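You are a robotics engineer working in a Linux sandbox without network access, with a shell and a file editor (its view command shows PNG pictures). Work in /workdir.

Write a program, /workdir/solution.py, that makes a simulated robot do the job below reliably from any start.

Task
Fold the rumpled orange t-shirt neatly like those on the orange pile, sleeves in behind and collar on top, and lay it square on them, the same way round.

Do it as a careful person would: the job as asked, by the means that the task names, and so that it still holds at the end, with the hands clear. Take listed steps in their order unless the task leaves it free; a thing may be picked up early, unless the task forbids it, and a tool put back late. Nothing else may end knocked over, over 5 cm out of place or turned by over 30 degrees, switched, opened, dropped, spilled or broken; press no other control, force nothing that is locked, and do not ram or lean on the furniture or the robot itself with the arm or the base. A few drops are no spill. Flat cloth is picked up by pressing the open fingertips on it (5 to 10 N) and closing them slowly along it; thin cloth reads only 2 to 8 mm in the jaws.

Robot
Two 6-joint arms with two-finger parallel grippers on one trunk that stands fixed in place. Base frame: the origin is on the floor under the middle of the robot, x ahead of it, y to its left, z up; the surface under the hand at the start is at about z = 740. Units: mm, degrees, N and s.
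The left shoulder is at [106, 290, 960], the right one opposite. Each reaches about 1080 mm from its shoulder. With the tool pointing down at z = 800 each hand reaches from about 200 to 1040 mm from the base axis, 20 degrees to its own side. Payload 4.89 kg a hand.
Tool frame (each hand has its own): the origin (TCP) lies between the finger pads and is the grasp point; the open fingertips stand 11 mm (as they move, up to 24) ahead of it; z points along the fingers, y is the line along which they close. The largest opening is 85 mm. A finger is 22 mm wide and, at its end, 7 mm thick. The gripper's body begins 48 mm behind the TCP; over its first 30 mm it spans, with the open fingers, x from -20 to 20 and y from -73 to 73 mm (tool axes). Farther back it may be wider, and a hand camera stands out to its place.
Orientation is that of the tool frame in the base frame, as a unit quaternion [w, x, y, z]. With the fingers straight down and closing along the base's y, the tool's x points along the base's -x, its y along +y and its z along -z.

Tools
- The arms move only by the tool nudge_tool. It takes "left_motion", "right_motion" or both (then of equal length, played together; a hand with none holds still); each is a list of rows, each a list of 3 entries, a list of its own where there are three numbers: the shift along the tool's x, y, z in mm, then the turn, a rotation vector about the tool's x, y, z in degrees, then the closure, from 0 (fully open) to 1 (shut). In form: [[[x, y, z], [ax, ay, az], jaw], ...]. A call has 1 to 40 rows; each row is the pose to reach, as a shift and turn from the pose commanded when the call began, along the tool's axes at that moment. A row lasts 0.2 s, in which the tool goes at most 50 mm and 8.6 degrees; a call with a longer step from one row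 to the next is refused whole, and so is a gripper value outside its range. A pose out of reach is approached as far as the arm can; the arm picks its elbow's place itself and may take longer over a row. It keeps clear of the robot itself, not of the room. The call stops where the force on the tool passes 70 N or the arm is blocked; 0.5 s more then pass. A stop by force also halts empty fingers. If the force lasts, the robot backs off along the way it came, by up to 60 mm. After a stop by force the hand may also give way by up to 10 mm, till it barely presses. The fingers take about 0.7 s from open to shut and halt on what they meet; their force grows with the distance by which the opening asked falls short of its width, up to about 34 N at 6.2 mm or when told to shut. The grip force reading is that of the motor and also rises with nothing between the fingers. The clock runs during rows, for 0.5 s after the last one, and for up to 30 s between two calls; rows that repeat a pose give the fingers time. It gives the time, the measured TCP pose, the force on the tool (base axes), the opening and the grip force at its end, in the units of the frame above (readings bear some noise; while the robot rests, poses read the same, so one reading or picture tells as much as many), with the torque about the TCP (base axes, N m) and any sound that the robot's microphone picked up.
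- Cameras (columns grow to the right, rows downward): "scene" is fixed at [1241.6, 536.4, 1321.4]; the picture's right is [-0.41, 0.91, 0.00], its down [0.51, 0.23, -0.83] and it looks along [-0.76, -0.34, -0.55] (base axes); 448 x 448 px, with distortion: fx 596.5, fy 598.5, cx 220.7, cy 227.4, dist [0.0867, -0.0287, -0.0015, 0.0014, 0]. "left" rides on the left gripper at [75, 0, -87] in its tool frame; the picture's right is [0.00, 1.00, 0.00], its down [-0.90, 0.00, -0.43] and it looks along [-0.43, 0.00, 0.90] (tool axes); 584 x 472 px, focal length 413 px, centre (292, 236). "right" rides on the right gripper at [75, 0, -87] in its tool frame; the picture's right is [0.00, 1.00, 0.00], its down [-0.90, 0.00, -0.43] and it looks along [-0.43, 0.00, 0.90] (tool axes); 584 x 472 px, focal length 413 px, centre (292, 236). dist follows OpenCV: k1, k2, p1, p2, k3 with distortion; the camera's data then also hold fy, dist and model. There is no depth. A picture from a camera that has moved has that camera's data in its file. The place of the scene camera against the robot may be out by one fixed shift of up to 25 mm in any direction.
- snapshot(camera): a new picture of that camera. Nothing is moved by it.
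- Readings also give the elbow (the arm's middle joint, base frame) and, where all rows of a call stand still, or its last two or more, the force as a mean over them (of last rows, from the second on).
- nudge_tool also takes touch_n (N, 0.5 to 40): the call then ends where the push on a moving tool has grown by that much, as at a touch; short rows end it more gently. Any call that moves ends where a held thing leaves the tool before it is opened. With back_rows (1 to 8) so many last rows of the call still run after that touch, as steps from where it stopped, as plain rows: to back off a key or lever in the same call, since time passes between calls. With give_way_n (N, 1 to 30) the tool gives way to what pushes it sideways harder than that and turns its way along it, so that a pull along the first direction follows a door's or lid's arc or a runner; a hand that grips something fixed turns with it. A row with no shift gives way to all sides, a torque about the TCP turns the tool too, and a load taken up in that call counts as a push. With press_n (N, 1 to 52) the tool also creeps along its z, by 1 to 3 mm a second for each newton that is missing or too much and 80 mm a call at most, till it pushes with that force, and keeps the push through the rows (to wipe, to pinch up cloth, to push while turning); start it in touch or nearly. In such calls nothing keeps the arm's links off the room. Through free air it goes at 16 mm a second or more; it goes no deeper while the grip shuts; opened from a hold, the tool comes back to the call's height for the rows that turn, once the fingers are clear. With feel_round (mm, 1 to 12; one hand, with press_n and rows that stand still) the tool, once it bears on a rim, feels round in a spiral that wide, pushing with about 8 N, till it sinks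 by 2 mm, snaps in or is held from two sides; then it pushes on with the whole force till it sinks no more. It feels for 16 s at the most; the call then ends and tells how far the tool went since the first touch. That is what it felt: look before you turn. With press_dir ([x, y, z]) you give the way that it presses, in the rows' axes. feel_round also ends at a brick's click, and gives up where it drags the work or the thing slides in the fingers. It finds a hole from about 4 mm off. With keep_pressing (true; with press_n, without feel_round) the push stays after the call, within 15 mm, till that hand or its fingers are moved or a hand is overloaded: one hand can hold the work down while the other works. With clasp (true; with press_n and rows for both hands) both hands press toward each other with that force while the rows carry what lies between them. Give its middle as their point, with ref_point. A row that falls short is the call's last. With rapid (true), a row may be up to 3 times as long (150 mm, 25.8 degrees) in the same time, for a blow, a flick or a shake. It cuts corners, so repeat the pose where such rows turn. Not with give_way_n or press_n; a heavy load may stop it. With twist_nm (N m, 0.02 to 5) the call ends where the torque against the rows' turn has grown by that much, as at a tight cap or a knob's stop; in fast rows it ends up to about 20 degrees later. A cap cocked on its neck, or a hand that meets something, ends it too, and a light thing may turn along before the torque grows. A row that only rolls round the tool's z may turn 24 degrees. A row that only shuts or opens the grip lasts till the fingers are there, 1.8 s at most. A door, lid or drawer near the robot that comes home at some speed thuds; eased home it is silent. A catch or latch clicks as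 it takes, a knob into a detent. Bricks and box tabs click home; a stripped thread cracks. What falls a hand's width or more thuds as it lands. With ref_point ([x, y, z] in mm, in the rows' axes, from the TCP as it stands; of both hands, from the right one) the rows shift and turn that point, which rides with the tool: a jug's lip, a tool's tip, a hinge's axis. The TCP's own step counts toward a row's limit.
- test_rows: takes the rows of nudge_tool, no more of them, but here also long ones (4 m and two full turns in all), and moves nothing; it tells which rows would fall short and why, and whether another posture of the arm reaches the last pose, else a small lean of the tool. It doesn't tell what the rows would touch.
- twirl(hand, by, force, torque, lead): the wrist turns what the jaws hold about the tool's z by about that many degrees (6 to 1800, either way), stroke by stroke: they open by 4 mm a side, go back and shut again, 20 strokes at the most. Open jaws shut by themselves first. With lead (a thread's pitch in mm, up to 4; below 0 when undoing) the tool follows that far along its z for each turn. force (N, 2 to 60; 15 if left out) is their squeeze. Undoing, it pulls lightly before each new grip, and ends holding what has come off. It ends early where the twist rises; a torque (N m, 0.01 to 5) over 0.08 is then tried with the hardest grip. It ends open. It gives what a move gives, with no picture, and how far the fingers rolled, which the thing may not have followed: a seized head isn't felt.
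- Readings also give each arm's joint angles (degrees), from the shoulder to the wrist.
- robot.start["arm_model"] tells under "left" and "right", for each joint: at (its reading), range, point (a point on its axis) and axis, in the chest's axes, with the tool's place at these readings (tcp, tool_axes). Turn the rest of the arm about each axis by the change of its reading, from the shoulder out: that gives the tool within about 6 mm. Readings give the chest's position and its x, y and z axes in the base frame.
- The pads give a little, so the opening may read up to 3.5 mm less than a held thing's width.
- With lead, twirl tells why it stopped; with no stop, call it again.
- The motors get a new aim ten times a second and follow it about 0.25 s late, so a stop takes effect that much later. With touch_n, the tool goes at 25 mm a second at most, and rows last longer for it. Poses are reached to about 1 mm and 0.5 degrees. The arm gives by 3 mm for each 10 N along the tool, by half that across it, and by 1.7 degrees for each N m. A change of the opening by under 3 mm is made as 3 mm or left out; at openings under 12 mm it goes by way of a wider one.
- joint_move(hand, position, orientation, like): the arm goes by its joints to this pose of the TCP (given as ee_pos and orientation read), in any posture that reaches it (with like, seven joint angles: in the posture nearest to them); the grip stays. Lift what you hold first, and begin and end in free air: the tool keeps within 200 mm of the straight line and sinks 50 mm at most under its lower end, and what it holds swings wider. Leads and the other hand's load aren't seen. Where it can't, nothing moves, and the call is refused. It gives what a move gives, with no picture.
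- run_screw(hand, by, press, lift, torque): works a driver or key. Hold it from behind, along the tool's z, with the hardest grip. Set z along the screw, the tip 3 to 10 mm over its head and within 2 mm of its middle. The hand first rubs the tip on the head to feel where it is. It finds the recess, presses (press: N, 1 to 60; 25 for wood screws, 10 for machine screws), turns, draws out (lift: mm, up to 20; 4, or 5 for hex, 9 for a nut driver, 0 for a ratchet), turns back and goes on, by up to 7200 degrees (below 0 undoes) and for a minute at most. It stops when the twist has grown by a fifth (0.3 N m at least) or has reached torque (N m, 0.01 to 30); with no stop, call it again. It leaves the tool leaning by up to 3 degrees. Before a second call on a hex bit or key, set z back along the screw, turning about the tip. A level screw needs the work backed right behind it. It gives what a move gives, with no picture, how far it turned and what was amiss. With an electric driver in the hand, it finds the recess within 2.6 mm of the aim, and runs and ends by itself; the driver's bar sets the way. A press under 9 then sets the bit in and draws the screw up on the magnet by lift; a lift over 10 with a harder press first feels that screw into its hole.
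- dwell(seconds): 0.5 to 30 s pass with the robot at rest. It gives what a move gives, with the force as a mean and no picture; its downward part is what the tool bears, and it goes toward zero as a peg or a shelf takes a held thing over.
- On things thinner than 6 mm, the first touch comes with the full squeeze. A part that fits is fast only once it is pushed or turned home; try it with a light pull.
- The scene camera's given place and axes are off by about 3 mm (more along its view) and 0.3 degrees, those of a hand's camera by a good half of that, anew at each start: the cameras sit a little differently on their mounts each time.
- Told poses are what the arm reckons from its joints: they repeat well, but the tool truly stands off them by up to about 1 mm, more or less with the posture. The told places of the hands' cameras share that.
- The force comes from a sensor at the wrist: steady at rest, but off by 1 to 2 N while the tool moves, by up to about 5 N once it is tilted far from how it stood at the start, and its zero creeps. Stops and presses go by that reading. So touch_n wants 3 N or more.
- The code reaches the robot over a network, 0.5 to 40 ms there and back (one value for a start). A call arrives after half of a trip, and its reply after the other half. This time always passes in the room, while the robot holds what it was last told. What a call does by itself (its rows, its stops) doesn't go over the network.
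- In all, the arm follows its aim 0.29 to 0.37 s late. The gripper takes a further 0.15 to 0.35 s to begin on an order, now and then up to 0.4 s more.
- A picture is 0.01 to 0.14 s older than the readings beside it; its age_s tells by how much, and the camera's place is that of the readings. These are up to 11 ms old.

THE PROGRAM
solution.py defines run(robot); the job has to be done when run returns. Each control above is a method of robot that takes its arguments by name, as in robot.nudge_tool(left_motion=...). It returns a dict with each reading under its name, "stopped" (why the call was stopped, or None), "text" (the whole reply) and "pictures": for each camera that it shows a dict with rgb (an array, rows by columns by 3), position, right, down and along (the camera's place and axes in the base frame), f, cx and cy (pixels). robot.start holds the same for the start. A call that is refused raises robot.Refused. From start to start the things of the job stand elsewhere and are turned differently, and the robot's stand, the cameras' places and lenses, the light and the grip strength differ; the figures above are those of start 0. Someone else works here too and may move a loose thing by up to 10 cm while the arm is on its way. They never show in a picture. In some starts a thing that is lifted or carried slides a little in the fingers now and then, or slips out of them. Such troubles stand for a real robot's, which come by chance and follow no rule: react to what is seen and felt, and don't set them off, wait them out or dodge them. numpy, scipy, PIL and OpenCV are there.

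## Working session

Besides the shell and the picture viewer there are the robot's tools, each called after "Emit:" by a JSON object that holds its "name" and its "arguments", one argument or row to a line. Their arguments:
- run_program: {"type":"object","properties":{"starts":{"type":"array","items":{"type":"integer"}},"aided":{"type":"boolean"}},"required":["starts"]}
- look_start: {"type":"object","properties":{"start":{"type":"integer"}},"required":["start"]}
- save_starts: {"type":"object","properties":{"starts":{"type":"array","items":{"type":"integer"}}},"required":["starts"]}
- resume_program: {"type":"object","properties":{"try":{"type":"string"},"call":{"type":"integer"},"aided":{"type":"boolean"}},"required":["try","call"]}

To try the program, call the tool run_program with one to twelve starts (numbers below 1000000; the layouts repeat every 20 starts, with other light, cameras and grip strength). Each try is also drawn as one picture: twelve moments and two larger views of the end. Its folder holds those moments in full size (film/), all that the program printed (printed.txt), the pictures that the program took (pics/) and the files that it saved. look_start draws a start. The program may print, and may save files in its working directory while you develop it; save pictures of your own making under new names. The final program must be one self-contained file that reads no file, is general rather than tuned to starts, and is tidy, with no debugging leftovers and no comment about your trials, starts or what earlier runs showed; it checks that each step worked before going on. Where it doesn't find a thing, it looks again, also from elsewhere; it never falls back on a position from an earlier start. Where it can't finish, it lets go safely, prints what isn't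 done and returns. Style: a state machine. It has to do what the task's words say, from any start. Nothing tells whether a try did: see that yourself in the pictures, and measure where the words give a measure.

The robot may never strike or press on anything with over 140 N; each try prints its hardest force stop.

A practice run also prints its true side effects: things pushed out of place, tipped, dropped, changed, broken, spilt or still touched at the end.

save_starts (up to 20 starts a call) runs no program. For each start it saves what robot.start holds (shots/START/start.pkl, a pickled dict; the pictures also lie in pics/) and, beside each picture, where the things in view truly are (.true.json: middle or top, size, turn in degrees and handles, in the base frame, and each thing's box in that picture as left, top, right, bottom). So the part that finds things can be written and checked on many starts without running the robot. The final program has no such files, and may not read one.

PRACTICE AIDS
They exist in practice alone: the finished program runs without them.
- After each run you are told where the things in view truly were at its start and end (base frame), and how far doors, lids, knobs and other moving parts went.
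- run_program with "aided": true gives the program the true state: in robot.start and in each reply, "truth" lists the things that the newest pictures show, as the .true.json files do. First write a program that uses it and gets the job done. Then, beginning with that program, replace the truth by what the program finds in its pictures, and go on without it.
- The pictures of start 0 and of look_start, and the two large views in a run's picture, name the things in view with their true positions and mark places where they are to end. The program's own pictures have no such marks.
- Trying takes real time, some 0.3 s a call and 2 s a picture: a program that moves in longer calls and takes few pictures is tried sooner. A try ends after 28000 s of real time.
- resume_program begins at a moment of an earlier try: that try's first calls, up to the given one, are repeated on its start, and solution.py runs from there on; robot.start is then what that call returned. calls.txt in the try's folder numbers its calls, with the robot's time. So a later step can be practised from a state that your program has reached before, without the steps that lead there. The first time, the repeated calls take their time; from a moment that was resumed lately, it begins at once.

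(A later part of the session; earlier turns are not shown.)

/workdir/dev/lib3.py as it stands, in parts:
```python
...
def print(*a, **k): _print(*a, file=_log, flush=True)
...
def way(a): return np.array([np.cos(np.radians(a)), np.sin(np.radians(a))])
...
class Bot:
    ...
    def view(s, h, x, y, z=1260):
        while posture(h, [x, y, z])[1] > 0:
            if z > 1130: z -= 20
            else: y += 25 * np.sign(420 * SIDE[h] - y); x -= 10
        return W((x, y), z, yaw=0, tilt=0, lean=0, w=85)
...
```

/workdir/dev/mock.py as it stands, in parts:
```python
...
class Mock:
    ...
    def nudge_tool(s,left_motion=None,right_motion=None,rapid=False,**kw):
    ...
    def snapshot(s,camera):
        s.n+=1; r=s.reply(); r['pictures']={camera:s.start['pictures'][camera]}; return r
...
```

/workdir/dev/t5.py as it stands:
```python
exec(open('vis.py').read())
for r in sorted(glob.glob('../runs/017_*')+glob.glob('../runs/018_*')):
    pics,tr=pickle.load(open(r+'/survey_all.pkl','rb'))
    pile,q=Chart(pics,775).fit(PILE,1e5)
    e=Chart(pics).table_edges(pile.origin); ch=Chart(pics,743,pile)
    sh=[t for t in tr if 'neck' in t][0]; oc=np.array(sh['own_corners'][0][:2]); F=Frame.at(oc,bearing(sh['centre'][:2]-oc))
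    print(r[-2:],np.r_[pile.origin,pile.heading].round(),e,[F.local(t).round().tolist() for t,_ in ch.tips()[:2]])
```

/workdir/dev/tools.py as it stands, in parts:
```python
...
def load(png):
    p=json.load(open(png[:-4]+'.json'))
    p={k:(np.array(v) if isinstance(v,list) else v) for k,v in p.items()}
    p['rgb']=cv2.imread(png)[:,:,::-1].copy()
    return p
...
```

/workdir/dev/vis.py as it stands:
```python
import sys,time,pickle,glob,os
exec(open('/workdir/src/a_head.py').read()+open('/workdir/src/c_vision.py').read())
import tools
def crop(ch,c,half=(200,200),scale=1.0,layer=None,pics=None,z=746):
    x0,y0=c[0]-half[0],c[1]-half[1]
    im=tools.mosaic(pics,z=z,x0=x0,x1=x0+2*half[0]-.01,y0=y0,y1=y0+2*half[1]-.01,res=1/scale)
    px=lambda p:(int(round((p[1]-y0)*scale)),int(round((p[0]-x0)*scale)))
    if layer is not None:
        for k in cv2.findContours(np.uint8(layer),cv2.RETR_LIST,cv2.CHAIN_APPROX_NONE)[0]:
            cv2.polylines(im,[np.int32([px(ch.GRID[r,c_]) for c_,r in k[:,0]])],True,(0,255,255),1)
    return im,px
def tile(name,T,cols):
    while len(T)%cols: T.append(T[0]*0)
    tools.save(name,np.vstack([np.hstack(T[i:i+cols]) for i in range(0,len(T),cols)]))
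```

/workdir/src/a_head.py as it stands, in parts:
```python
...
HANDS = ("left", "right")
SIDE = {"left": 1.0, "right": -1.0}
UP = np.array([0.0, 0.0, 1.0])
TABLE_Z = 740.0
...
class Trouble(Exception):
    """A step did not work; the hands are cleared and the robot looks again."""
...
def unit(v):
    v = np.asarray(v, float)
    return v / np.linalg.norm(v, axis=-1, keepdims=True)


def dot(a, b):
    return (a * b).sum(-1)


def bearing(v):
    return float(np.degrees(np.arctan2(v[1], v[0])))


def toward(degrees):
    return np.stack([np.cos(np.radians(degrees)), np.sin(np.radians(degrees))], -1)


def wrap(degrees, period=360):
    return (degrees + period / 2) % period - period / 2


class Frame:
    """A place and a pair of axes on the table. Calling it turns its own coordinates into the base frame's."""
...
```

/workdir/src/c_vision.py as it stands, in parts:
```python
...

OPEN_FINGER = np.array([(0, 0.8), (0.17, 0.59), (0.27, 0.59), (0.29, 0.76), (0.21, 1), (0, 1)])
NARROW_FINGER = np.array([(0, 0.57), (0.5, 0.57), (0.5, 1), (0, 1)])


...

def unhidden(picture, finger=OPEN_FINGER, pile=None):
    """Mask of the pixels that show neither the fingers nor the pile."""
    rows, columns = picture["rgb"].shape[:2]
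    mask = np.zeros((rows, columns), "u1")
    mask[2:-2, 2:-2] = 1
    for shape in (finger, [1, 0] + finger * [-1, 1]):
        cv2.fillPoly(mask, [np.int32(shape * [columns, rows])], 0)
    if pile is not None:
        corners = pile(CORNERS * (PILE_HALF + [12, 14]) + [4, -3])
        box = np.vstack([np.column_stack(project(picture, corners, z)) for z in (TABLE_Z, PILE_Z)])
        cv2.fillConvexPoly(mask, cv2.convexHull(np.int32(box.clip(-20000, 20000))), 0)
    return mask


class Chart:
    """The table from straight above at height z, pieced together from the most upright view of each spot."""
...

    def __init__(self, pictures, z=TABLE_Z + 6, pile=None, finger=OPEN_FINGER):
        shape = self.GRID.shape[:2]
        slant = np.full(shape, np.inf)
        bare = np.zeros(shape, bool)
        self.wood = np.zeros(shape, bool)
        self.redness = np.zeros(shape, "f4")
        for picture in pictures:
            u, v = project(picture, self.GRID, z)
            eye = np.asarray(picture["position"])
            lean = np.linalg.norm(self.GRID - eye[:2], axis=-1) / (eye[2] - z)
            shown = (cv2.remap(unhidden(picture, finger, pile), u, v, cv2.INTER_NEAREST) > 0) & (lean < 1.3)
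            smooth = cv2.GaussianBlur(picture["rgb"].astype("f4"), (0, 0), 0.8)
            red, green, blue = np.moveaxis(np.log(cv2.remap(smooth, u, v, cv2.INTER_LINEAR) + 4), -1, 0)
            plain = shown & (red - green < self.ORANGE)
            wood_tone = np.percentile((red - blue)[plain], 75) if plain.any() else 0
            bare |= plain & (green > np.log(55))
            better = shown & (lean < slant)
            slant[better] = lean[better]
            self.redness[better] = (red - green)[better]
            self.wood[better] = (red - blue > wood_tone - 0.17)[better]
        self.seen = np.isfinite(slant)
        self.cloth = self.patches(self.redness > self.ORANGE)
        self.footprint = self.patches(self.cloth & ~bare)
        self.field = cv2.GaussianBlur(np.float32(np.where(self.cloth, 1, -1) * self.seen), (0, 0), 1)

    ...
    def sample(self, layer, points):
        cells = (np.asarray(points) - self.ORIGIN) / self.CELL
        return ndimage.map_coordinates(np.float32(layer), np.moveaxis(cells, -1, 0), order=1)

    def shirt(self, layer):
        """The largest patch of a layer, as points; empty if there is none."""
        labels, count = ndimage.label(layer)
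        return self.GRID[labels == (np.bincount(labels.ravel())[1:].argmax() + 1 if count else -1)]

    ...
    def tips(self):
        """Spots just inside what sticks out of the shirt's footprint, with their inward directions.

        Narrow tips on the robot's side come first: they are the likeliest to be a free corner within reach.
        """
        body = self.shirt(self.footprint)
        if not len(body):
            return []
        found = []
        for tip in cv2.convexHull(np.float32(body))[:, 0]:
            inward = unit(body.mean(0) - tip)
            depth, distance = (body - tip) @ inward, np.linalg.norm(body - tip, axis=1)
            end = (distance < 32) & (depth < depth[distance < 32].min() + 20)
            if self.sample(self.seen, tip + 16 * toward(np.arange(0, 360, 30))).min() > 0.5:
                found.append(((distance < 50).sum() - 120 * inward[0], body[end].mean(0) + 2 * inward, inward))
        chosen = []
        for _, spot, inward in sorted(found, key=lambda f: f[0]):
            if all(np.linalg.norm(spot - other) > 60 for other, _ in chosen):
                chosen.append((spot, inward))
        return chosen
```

View /workdir/pics/fits.png

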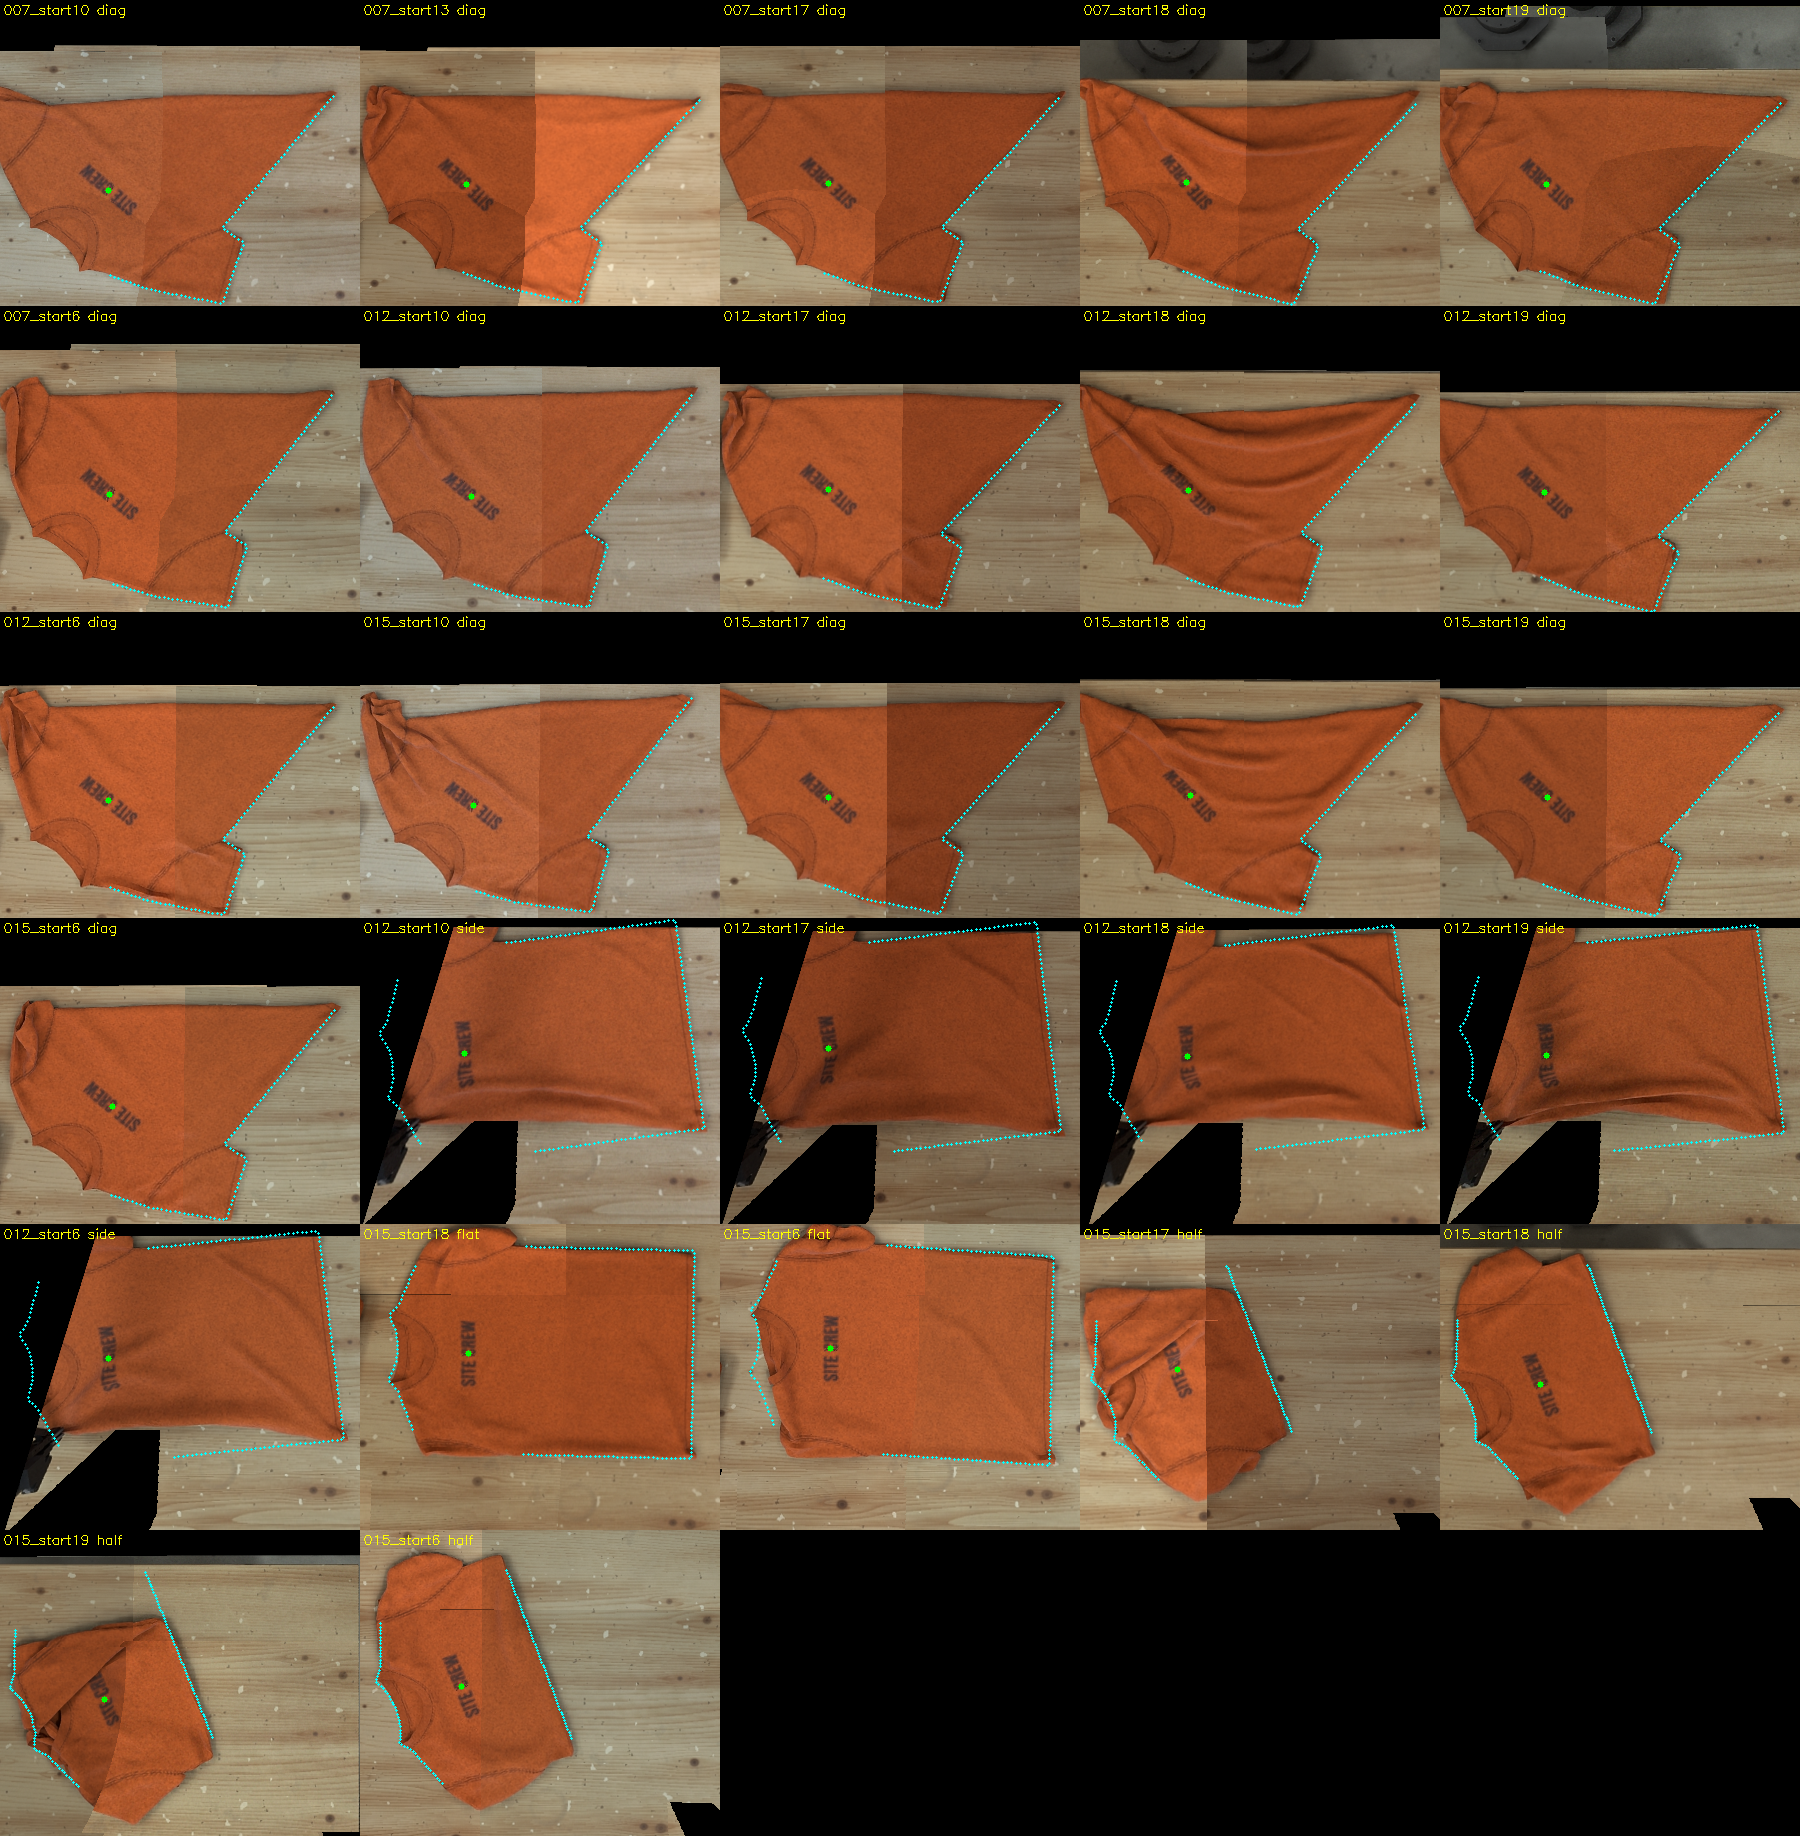

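```bash
cd /workdir/src; cat > b_arms.py <<'EOF'

# ---------------------------------------------------------------------------------------------- the arms' shape
# A hand's state is (x, y, z, yaw, tilt, lean, opening): the place of the fingertips, the turn about the vertical,
# the least tilt of the fingers away from the arm's foot, their lean to the side, and the gap between them.
# The right arm is reckoned as a mirrored left one.

STATE = {"x": 0, "y": 1, "z": 2, "yaw": 3, "tilt": 4, "lean": 5, "opening": 6}
FINGERS_DOWN = Rotation.from_euler("y", 180, degrees=True)
FOOT = np.array([60.0, 420.0, 960.0])
UPPER_ARM, FOREARM, WRIST_SIDE, WRIST_DROP = 425.0, 392.0, 134.0, 100.0
TIP = 24.0
HAND = 242.0 + TIP
STRETCHED = 805.0
WIDE_OPEN = 85.0
LINK_RADII = np.array([88.0, 95, 38, 40, 40, 42, 25, 25])
LEANS = {"left": np.array([(tilt, lean) for tilt in range(0, 71, 10) for lean in (0, -10, -20, -30)]),
         "right": np.array([(0, lean) for lean in (0, 10, 20, 30)])}
LEAN_PAIRS = np.indices([len(LEANS[hand]) for hand in HANDS]).reshape(2, -1)


def fingers_short(opening):
    """How much less far open fingertips stand out than shut ones."""
    return 57 - np.sqrt(57 ** 2 - max(opening / 2 - 6, 0) ** 2)


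def posture(hand, tips):
    """For fingertip places: the bearing of the arm, the tilt needed to get there, and the reach to spare."""
    x, y, height = np.moveaxis(np.asarray(tips, float) * [1, SIDE[hand], 1] - FOOT, -1, 0)
    across = np.maximum(np.hypot(x, y), 150)
    heading = SIDE[hand] * (np.arctan2(y, x) + np.arcsin(WRIST_SIDE / across))
    out = np.sqrt(across ** 2 - WRIST_SIDE ** 2)
    span, wrist = np.hypot(out, height), np.hypot(WRIST_DROP, HAND)
    bend = np.arccos(np.clip((span ** 2 + wrist ** 2 - STRETCHED ** 2) / (2 * span * wrist), -1, 1))
    tilt = np.maximum(0, np.arctan2(height, out) - bend + np.arctan2(HAND, WRIST_DROP))
    return np.degrees(heading), np.degrees(tilt), STRETCHED + wrist - span


def wrist_of(tips, pointing):
    """The two corners of the left wrist, the normal of the arm's plane, and how far the arm is stretched."""
    lower = tips - HAND * pointing
    x, y, _ = np.moveaxis(lower - FOOT, -1, 0)
    angle = np.arctan2(y, x) + np.arcsin(np.minimum(1, WRIST_SIDE / np.hypot(x, y)))
    normal = np.stack([-np.sin(angle), np.cos(angle), 0 * angle], -1)
    upper = lower - WRIST_DROP * unit(np.cross(pointing, normal))
    return lower, upper, normal, np.linalg.norm(upper + WRIST_SIDE * normal - FOOT, axis=-1)


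def tool_poses(hand, states):
    """Tool positions and rotations for hand states, tilted outward as far as the reach demands."""
    mirror = np.array([1, SIDE[hand], 1])
    heading, least, _ = posture(hand, states[:, :3])
    forward = np.column_stack([toward(heading), 0 * heading])
    hinge = np.cross(forward, UP)
    leaning = states[:, 5:6] * forward
    tilts = np.maximum(least, states[:, 4])[:, None] + np.arange(0, 40, 4.0)
    turns = tilts[..., None] * hinge[:, None] + leaning[:, None]
    pointing = Rotation.from_rotvec(turns.reshape(-1, 3), degrees=True).apply(-UP).reshape(turns.shape)
    spans = np.minimum.accumulate(wrist_of((states[:, :3] * mirror)[:, None], pointing * mirror)[3], axis=1)
    tilt = np.array([np.interp(-max(STRETCHED + 0.5, s[-1] + 0.01), -s, t) for s, t in zip(spans, tilts)])
    rotations = (Rotation.from_rotvec(tilt[:, None] * hinge + leaning, degrees=True)
                 * Rotation.from_rotvec(states[:, 3:4] * UP, degrees=True) * FINGERS_DOWN)
    return states[:, :3] - TIP * rotations.apply(UP), rotations


def links(hand, states):
    """The axes of the arm's links, hand and camera for hand states, and how far the arm is stretched."""
    mirror = np.array([1, SIDE[hand], 1])
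    tool, rotations = tool_poses(hand, states)
    tool, x, z = tool * mirror, rotations.apply([1, 0, 0]) * mirror, rotations.apply(UP) * mirror
    lower, upper, normal, span = wrist_of(tool + TIP * z, z)
    forward = np.cross(normal, UP)
    rise = np.arctan2(upper[:, 2] - FOOT[2], dot(upper - FOOT, forward))
    rise += np.arccos(np.clip((span ** 2 + UPPER_ARM ** 2 - FOREARM ** 2) / (2 * UPPER_ARM * span), -1, 1))
    elbow = FOOT + UPPER_ARM * (np.cos(rise)[:, None] * forward + np.sin(rise)[:, None] * UP)
    camera = tool + 75 * x - 87 * z
    axes = [(FOOT - 138 * normal, elbow - 138 * normal), (elbow - 147 * normal, elbow - 27 * normal),
            (elbow - 7 * normal, upper + 127 * normal), (upper + 137 * normal, upper),
            (upper + (upper - lower) / 5, lower), (lower - 20 * z, lower + 170 * z),
            (tool - 50 * z, tool + 10 * z), (camera, camera - 25 * z)]
    return np.array(axes).transpose(2, 0, 1, 3) * mirror, span


def clearance(left, right):
    """The least gap between the two arms' links."""
    points = left[:, :, :1] + np.linspace(0, 1, 7)[:, None] * (left[:, :, 1:] - left[:, :, :1])
    start = right[:, None, None, :, 0]
    along = right[:, None, None, :, 1] - start
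    offset = points[:, :, :, None] - start
    share = np.clip(dot(offset, along) / dot(along, along), 0, 1)
    distance = np.linalg.norm(offset - share[..., None] * along, axis=-1).min(2)
    return (distance - LINK_RADII[:, None] - LINK_RADII).min((1, 2))


def try_leans(states):
    """For one state of each hand and every pair of leans: the gap between the arms and any overstretch."""
    axes, spans = [], []
    for hand, picks in zip(HANDS, LEAN_PAIRS):
        leaning = np.tile(states[hand], (len(LEANS[hand]), 1))
        leaning[:, 4:6] = LEANS[hand]
        link_axes, span = links(hand, leaning)
        axes.append(link_axes[picks])
        spans.append(span[picks])
    return clearance(*axes), np.maximum(0, np.maximum(*spans) - STRETCHED - 2)


def keep_apart(paths):
    """Fills in how the wrists lean along a path of both hands, so that the arms clear each other."""
    steps = np.maximum(*[np.linalg.norm(np.diff(path[:, :3], axis=0), axis=1) for path in paths.values()])
    travel = np.r_[0, np.cumsum(steps + 1e-3)]
    stops = np.unique(np.r_[np.searchsorted(travel, np.arange(0, travel[-1], 40)), len(travel) - 1])
    for path in paths.values():
        path[:, 4:6] = path[0, 4:6] * np.maximum(0, 1 - travel / min(travel[-1], 200))[:, None]
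    if clearance(*[links(hand, paths[hand][stops])[0] for hand in HANDS]).min() > 16:
        return
    options = np.hstack([LEANS[hand][picks] for hand, picks in zip(HANDS, LEAN_PAIRS)]).astype(float)
    first = np.r_[paths["left"][0, 4:6], paths["right"][0, 4:6]]
    change = 3 * ((options[:, None] - options) ** 2).sum(-1)
    cost = 3 * ((options - first) ** 2).sum(1)
    came_from = []
    for stop in stops[1:]:
        gap, overstretch = try_leans({hand: paths[hand][stop] for hand in HANDS})
        upright = 0.3 if paths["left"][stop, 2] > TABLE_Z + 120 else 5
        came_from.append((cost[:, None] + change).argmin(0))
        cost = (cost[:, None] + change).min(0) + upright * (options ** 2).sum(1)
        cost += 100 * np.maximum(0, 20 - gap) ** 2 + 1e4 * overstretch
    picks = [cost.argmin()]
    for choices in came_from[:0:-1]:
        picks.insert(0, choices[picks[0]])
    leans = np.vstack([first, options[picks]])
    for column in range(4):
        paths[HANDS[column // 2]][:, 4 + column % 2] = np.interp(travel, travel[stops], leans[:, column])


def to(xy=None, z=None, **more):
    """A waypoint: the parts of a hand's state that are to change."""
    if xy is not None:
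        more.update(x=xy[0], y=xy[1])
    if z is not None:
        more.update(z=z)
    return more


# ---------------------------------------------------------------------------------------------- moving

class Arms:
    """Moves the hands along waypoints, and pinches, holds and lets go of cloth."""

    ROW_TIME = 0.2
    PINCH_FORCE = 7
    EMPTY = 0.8

    def __init__(self, robot):
        self.robot = robot
        self.readings = dict(robot.start)
        self.holding = set()
        self.state = {hand: np.r_[np.zeros(6), min(self.width(hand), WIDE_OPEN)] for hand in HANDS}
        self.aim = {}
        for hand in HANDS:
            self.take_bearings(hand)

    def width(self, hand):
        return self.readings[hand + "_width"]

    def force(self, hand):
        return np.array(self.readings[hand + "_ft_force"], float)

    def xy(self, hand):
        return self.state[hand][:2].copy()

    def take_bearings(self, hand):
        """Sets the hand's state to its measured pose."""
        position = np.array(self.readings[hand + "_ee_pos"], float)
        rotation = Rotation.from_quat(np.roll(self.readings[hand + "_orientation"], -1))
        state = np.r_[position + TIP * rotation.apply(UP), 0, self.state[hand][4:]]
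        turn = (FINGERS_DOWN * tool_poses(hand, state[None])[1][0].inv() * rotation * FINGERS_DOWN).apply([1, 0, 0])
        heading = posture(hand, state[:3])[0]
        state[3] = heading + wrap(bearing(turn) - heading)
        self.state[hand], self.aim[hand] = state, (position, rotation)

    def play(self, rows, **options):
        """Sends rows of hand states. Raises Trouble if they are stopped, fall short or lose the cloth."""
        for first in range(0, len(next(iter(rows.values()))), 40):
            call, ends = dict(options), {}
            for hand, states in rows.items():
                states = states[first:first + 40]
                positions, rotations = tool_poses(hand, states)
                position, rotation = self.aim[hand]
                shifts = rotation.inv().apply(positions - position)
                turns = (rotation.inv() * rotations).as_rotvec(degrees=True)
                jaws = np.clip(1 - states[:, 6] / WIDE_OPEN, 0, 1)
                call[hand + "_motion"] = [list(row) for row in zip(shifts.tolist(), turns.tolist(), jaws.tolist())]
                ends[hand] = states[-1].copy(), (positions[-1], rotations[-1])
                if self.strides(np.vstack([position, positions]), Rotation.concatenate([rotation, rotations])).max() > 49:
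                    call["rapid"] = True
            try:
                reply = self.robot.nudge_tool(**call)
            except self.robot.Refused as refusal:
                raise Trouble(f"a move was refused: {refusal}")
            self.readings.update(reply)
            miss = 0
            for hand in rows:
                self.state[hand], self.aim[hand] = ends[hand]
                off = np.linalg.norm(reply[hand + "_ee_pos"] - self.aim[hand][0])
                if reply["stopped"] or "press_n" in options or off > 12 or any("out of reach" in key for key in reply):
                    self.take_bearings(hand)
                miss = max(miss, off)
            if any(self.width(hand) < self.EMPTY for hand in self.holding):
                raise Trouble("the shirt slipped from a hand")
            if reply["stopped"] or miss > 45:
                raise Trouble(reply["stopped"] or "a move fell short")

    @staticmethod
    def strides(positions, rotations):
        """Length of each step between poses, a turn counting as the shift that takes as long."""
        turns = np.degrees((rotations[:-1].inv() * rotations[1:]).magnitude())
        return np.maximum(np.linalg.norm(np.diff(positions, axis=0), axis=1), 5.9 * turns)

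    def go(self, ways, speed=650, push=1800, settle=0, **options):
        """Takes each hand through its waypoints, all in step, speeding up and slowing down evenly."""
        paths = {}
        for hand, waypoints in ways.items():
            knots = [self.state[hand]]
            for waypoint in waypoints:
                knots.append(knots[-1].copy())
                knots[-1][[STATE[name] for name in waypoint]] = list(waypoint.values())
                heading = posture(hand, knots[-1][:3])[0]
                knots[-1][3] = np.clip(knots[-1][3], heading - 160, heading + 160)
            at = np.linspace(0, len(waypoints), 121)
            paths[hand] = np.column_stack([np.interp(at, range(len(knots)), part) for part in np.transpose(knots)])
        if len(paths) == 2:
            keep_apart(paths)
        travel = np.r_[0, np.cumsum(np.max([self.strides(*tool_poses(*item)) for item in paths.items()], 0) + 1e-4)]
        length = travel[-1]
        speed = min(speed, np.sqrt(length * push))
        ramp = speed / push
        duration = length / speed + ramp
        t = np.linspace(0, duration, int(np.ceil(duration / self.ROW_TIME)) + 1)[1:]
        done = np.select([t < ramp, t > duration - ramp], [push * t ** 2 / 2, length - push * (duration - t) ** 2 / 2],
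                         speed * (t - ramp / 2))
        done = np.r_[done, [length] * settle]
        self.play({hand: np.column_stack([np.interp(done, travel, part) for part in path.T])
                   for hand, path in paths.items()}, **options)

    def travel(self, goals, **options):
        """Takes empty hands to their goals, rising clear of the table first."""
        self.go({hand: [to(z=max(self.state[hand][2], TABLE_Z + 170)), goal] for hand, goal in goals.items()}, **options)

    def aside(self, hand, work):
        """A goal that keeps a hand out of the way of the other one's work."""
        y = max(450, SIDE[hand] * work[1] + 450)
        return to((420, SIDE[hand] * y), TABLE_Z + 360, yaw=0, opening=WIDE_OPEN)

    def photograph(self, spots):
        """Pictures from above the spots (by hand), or from as near to there as the hands can point down."""
        goals = {}
        for hand, (x, y) in spots.items():
            x, z = max(x, 380), TABLE_Z + 520
            while posture(hand, [x, y, z])[1] > 0:
                if z > TABLE_Z + 390:
                    z -= 20
                else:
                    x, y = x - 10, y + 25 * np.sign(SIDE[hand] * FOOT[1] - y)
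            goals[hand] = to((x, y), z, yaw=0, opening=WIDE_OPEN)
        if len(goals) == 1 and not self.holding:
            idle, = set(HANDS) - set(goals)
            goals[idle] = self.aside(idle, (x, y))
        self.travel(goals, settle=1)
        return [self.robot.snapshot(camera=hand)["pictures"][hand] for hand in spots]

    @staticmethod
    def pinch_yaw(hand, spot, ridge, turn, opening):
        """The yaw that raises a ridge nearest to the one wanted with level fingertips, and leaves room to turn."""
        heading, tilt, _ = posture(hand, [*spot, TABLE_Z])
        room = np.degrees(np.arcsin(min(1, 2 / (opening * np.sin(np.radians(tilt)) + 1e-6))))
        off = np.clip(wrap(ridge - heading, 180), -room, room)
        return heading - turn / 2 + wrap(off + turn / 2, 180)

    def pinch(self, spots, ridge, opening, turn=0, z=TABLE_Z):
        """Pinches up a ridge of cloth at each hand's (spot, inward direction), trying again farther in on a miss."""
        for attempt in range(3):
            gap = opening + 6 * attempt
            todo = {hand: spot + 8 * attempt * inward for hand, (spot, inward) in spots.items() if hand not in self.holding}
            goals = {hand: to(spot, z + 60, yaw=self.pinch_yaw(hand, spot, ridge, turn, gap), opening=gap)
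                     for hand, spot in todo.items()}
            if attempt:
                self.go({hand: [to(z=z + 40), goal] for hand, goal in goals.items()})
            else:
                work = next(iter(todo.values()))
                self.travel({**{hand: self.aside(hand, work) for hand in HANDS if hand not in self.holding}, **goals})
            self.go({hand: [to(z=z + 3 - fingers_short(gap))] for hand in todo}, speed=200, push=1200)
            gaps = gap * np.r_[1, np.linspace(1, 0, 9), 0, 0, 0]
            rows = {hand: np.tile(self.state[hand], (len(gaps), 1)) for hand in todo}
            for states in rows.values():
                states[:, 6] = gaps
                states[1::2, :2] += 1.5 * toward(states[0, 3])  # a slight rub keeps the fingers from sticking
            self.play(rows, press_n=self.PINCH_FORCE)
            if any(self.width(hand) > 5 for hand in todo):  # cloth may be trapped under the tips, not between them
                self.go({hand: [to(z=z + 20)] for hand in todo}, settle=2)
            self.holding |= {hand for hand in todo if self.width(hand) >= self.EMPTY}
            if self.holding >= set(spots):
                return
        raise Trouble("the fingers caught no cloth")

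    def release(self, away=(0, 0), hands=HANDS):
        """Opens the hands that hold cloth and draws them up out of it."""
        rows = {hand: np.tile(self.state[hand], (5, 1)) for hand in self.holding & set(hands)}
        self.holding -= set(rows)
        for states in rows.values():
            states[:, 6] = 40
            states[1:, 2] += 70 * np.array([0.1, 0.35, 0.7, 1])
            states[1:, :2] += np.outer([0.35, 0.7, 0.9, 1], away)
        if rows:
            self.play(rows)


class Bar:
    """Both hands carrying one line of the shirt. Its poses are (middle, bearing from right to left hand, z)."""

    def __init__(self, arms, stretch=0):
        self.arms = arms
        line = arms.xy("left") - arms.xy("right")
        self.length = np.linalg.norm(line) + stretch
        self.yaw = {hand: arms.state[hand][3] - bearing(line) for hand in HANDS}
        self.start = (arms.xy("left") + arms.xy("right")) / 2, bearing(line), min(arms.state[h][2] for h in HANDS)

    def move(self, poses, speed, push=1200, settle=0):
        self.arms.go({hand: [to(middle + SIDE[hand] * self.length / 2 * toward(angle), z, yaw=self.yaw[hand] + angle)
                             for middle, angle, z in poses] for hand in HANDS}, speed, push, settle)

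    def lift(self, pose, upright=0.25, **pace):
        """Rises to a pose, straight up for the first share of the way."""
        (middle, angle, z), (end_middle, end_angle, end_z) = self.start, pose
        shares = np.linspace(0, 1, 7)[1:]
        self.move([(middle + across * (end_middle - middle), angle + across * wrap(end_angle - angle), z + up * (end_z - z))
                   for across, up in zip(np.maximum(0, (shares - upright) / (1 - upright)), np.minimum(1, 1.3 * shares))],
                  **pace)

    def pull_taut(self, pose, longest):
        """Draws the hands apart in short steps till the cloth between them pulls."""
        def tension():
            return (self.arms.force("right") - self.arms.force("left"))[:2] @ toward(pose[1]) / 2

        slack = tension()
        while self.length < longest and tension() - slack < 1.2:
            self.length += 24
            self.move([pose], speed=450)
        self.length -= 10

EOF
python3 - <<'EOF'
s=open('c_vision.py').read()
s=s.replace('''            wood_tone = np.percentile((red - blue)[plain], 75) if plain.any() else 0
''','''            woodiness = red - blue + 0.15 * green
            wood_level = np.percentile(woodiness[plain], 75) if plain.any() else 0
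''').replace("(red - blue > wood_tone - 0.17)[better]","woodiness[better] > wood_level - 0.19")
s=s.replace("body[end].mean(0) + 2 * inward","body[end].mean(0)")
s=s.replace('''OPEN_FINGER = np''','''FINGER = np''').replace('''NARROW_FINGER = np.array([(0, 0.57), (0.5, 0.57), (0.5, 1), (0, 1)])
''','').replace("def unhidden(picture, finger=OPEN_FINGER, pile=None)","def unhidden(picture, pile=None)").replace("(finger, [1, 0] + finger * [-1, 1])","(FINGER, [1, 0] + FINGER * [-1, 1])").replace(", pile=None, finger=OPEN_FINGER)",", pile=None)").replace("unhidden(picture, finger, pile)","unhidden(picture, pile)")
s=s.rstrip()+'''

    def tail(self, direction):
        """The spot just inside the shirt's farthest end in a direction; None if that end isn't in view."""
        body = self.shirt(self.cloth)
        if not len(body):
            return None
        tip = body[(body @ direction).argmax()]
        if self.sample(self.seen, tip + 12 * direction)[None] < 0.5:
            return None
        return body[np.linalg.norm(body - tip, axis=1) < 32].mean(0)

'''
s=s.replace("self.sample(self.seen, tip + 12 * direction)[None] < 0.5","self.sample(self.seen, [tip + 12 * direction])[0] < 0.5")
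open('c_vision.py','w').write(s)
EOF
cd ../dev; python3 t5.py | cut -c1-70 | paste - - ; cat > t7.py <<'EOF'
exec(open('vis.py').read())
PILES={6:(755,-335,-103),13:(592,-372,-95),18:(642,-439,-105),10:(701,-354,-107),17:(545,-388,-93),19:(711,-283,-72)}
T=[]
for r in sorted(glob.glob('../runs/0*/survey_tail.pkl')):
    pics,tr=pickle.load(open(r,'rb')); k=int(r.split('start')[1].split('/')[0]); pile=Frame.at(PILES[k][:2],PILES[k][2]+90)
    ch=Chart(pics,pile=pile); t=ch.tail(np.array([0,-1.])); oc=np.array(tr['own_corners'][2][:2])
    print(r[8:20],None if t is None else (t-oc).round())
    im,px=crop(ch,oc+[30,80],(130,150),1,ch.cloth,pics); cv2.circle(im,px(oc),3,(0,255,0),-1)
    if t is not None: cv2.circle(im,px(t),4,(0,0,255),-1)
    T.append(im)
tile('tails',T,6)
EOF
python3 t7.py | paste - - - -
```

```text
20 [722.  -2.  -9.] [ 406.  996. -500.] [[14.0, -8.0], [98.0, -93.0]]	21 [ 824. -235.   -3.] [ 308.  796. -698.] [[11.0, -8.0], [96.0, -94.0
22 [ 732. -768.  -13.] [  280.   346. -1148.] [[15.0, -10.0], [94.0, -	23 [ 573. -392.    8.] [ 282.  644. -846.] [[15.0, -9.0], [97.0, -92.0
24 [ 821. -280.    7.] [ 280.  848. -652.] [[13.0, -11.0], [94.0, -95.	25 [ 763. -270.    8.] [ 308.  800. -700.] [[10.0, -9.0], [94.0, -94.0
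26 [ 755. -340.  -13.] [ 280.  700. -800.] [[9.0, -9.0], [91.0, -94.0]	27 [ 702. -382.  -16.] [ 312.  700. -802.] [[15.0, -10.0], [95.0, -94.
28 [ 644. -385.   22.] [ 284.  750. -744.] [[14.0, -7.0], [95.0, -91.0	29 [ 732. -335.   20.] [ 404.  696. -798.] [[14.0, -10.0], [93.0, -93.
30 [ 701. -360.  -18.] [ 280.  696. -796.] [[13.0, -10.0], [95.0, -95.	31 [ 844. -300.  -13.] [ 362.  750. -748.] [[16.0, -8.0], [96.0, -91.0
32 [ 668. -290.   18.] [ 310.  796. -698.] [[13.0, -10.0], [93.0, -92.	33 [ 597. -378.   -5.] [ 282.  698. -802.] [[16.0, -9.0], [102.0, -95.
34 [ 662. -798.   16.] [  280.   298. -1196.] [[15.0, -10.0], [94.0, -	35 [ 934. -502.   -8.] [ 404.  496. -994.] [[11.0, -7.0], [283.0, 29.0
36 [ 794. -485.   -1.] [ 358.  642. -848.] [[13.0, -13.0], [92.0, -94.	37 [ 548. -391.   -4.] [ 282.  698. -796.] [[13.0, -10.0], [93.0, -94.
38 [ 643. -446.  -15.] [ 312.  600. -900.] [[15.0, -8.0], [97.0, -92.0	39 [ 713. -288.   18.] [ 360.  744. -750.] [[14.0, -11.0], [98.0, -97.
40 [719.  -7.  -9.] [ 404.  994. -502.] [[16.0, -10.0], [96.0, -94.0]]	42 [ 732. -766.  -14.] [  282.   346. -1146.] [[16.0, -8.0], [94.0, -9
46 [ 751. -338.  -13.] [ 278.  698. -794.] [[7.0, -10.0], [90.0, -97.0	58 [ 641. -446.  -15.] [ 310.  596. -898.] [[16.0, -12.0], [98.0, -97.
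007_start10/ [-16.  16.]	007_start13/ [-15.  12.]	007_start17/ None	007_start18/ [-25. -10.]
007_start19/ [-15.  14.]	007_start6/s [-19.  15.]	012_start10/ [-24.   3.]	012_start17/ None
012_start18/ [-79. -24.]	012_start19/ [-22.  -6.]	012_start6/s [-24.   2.]	015_start10/ [-20.  12.]
015_start17/ None	015_start18/ [-62. -33.]	015_start19/ [-24.   4.]	015_start6/s [21.  8.]
```

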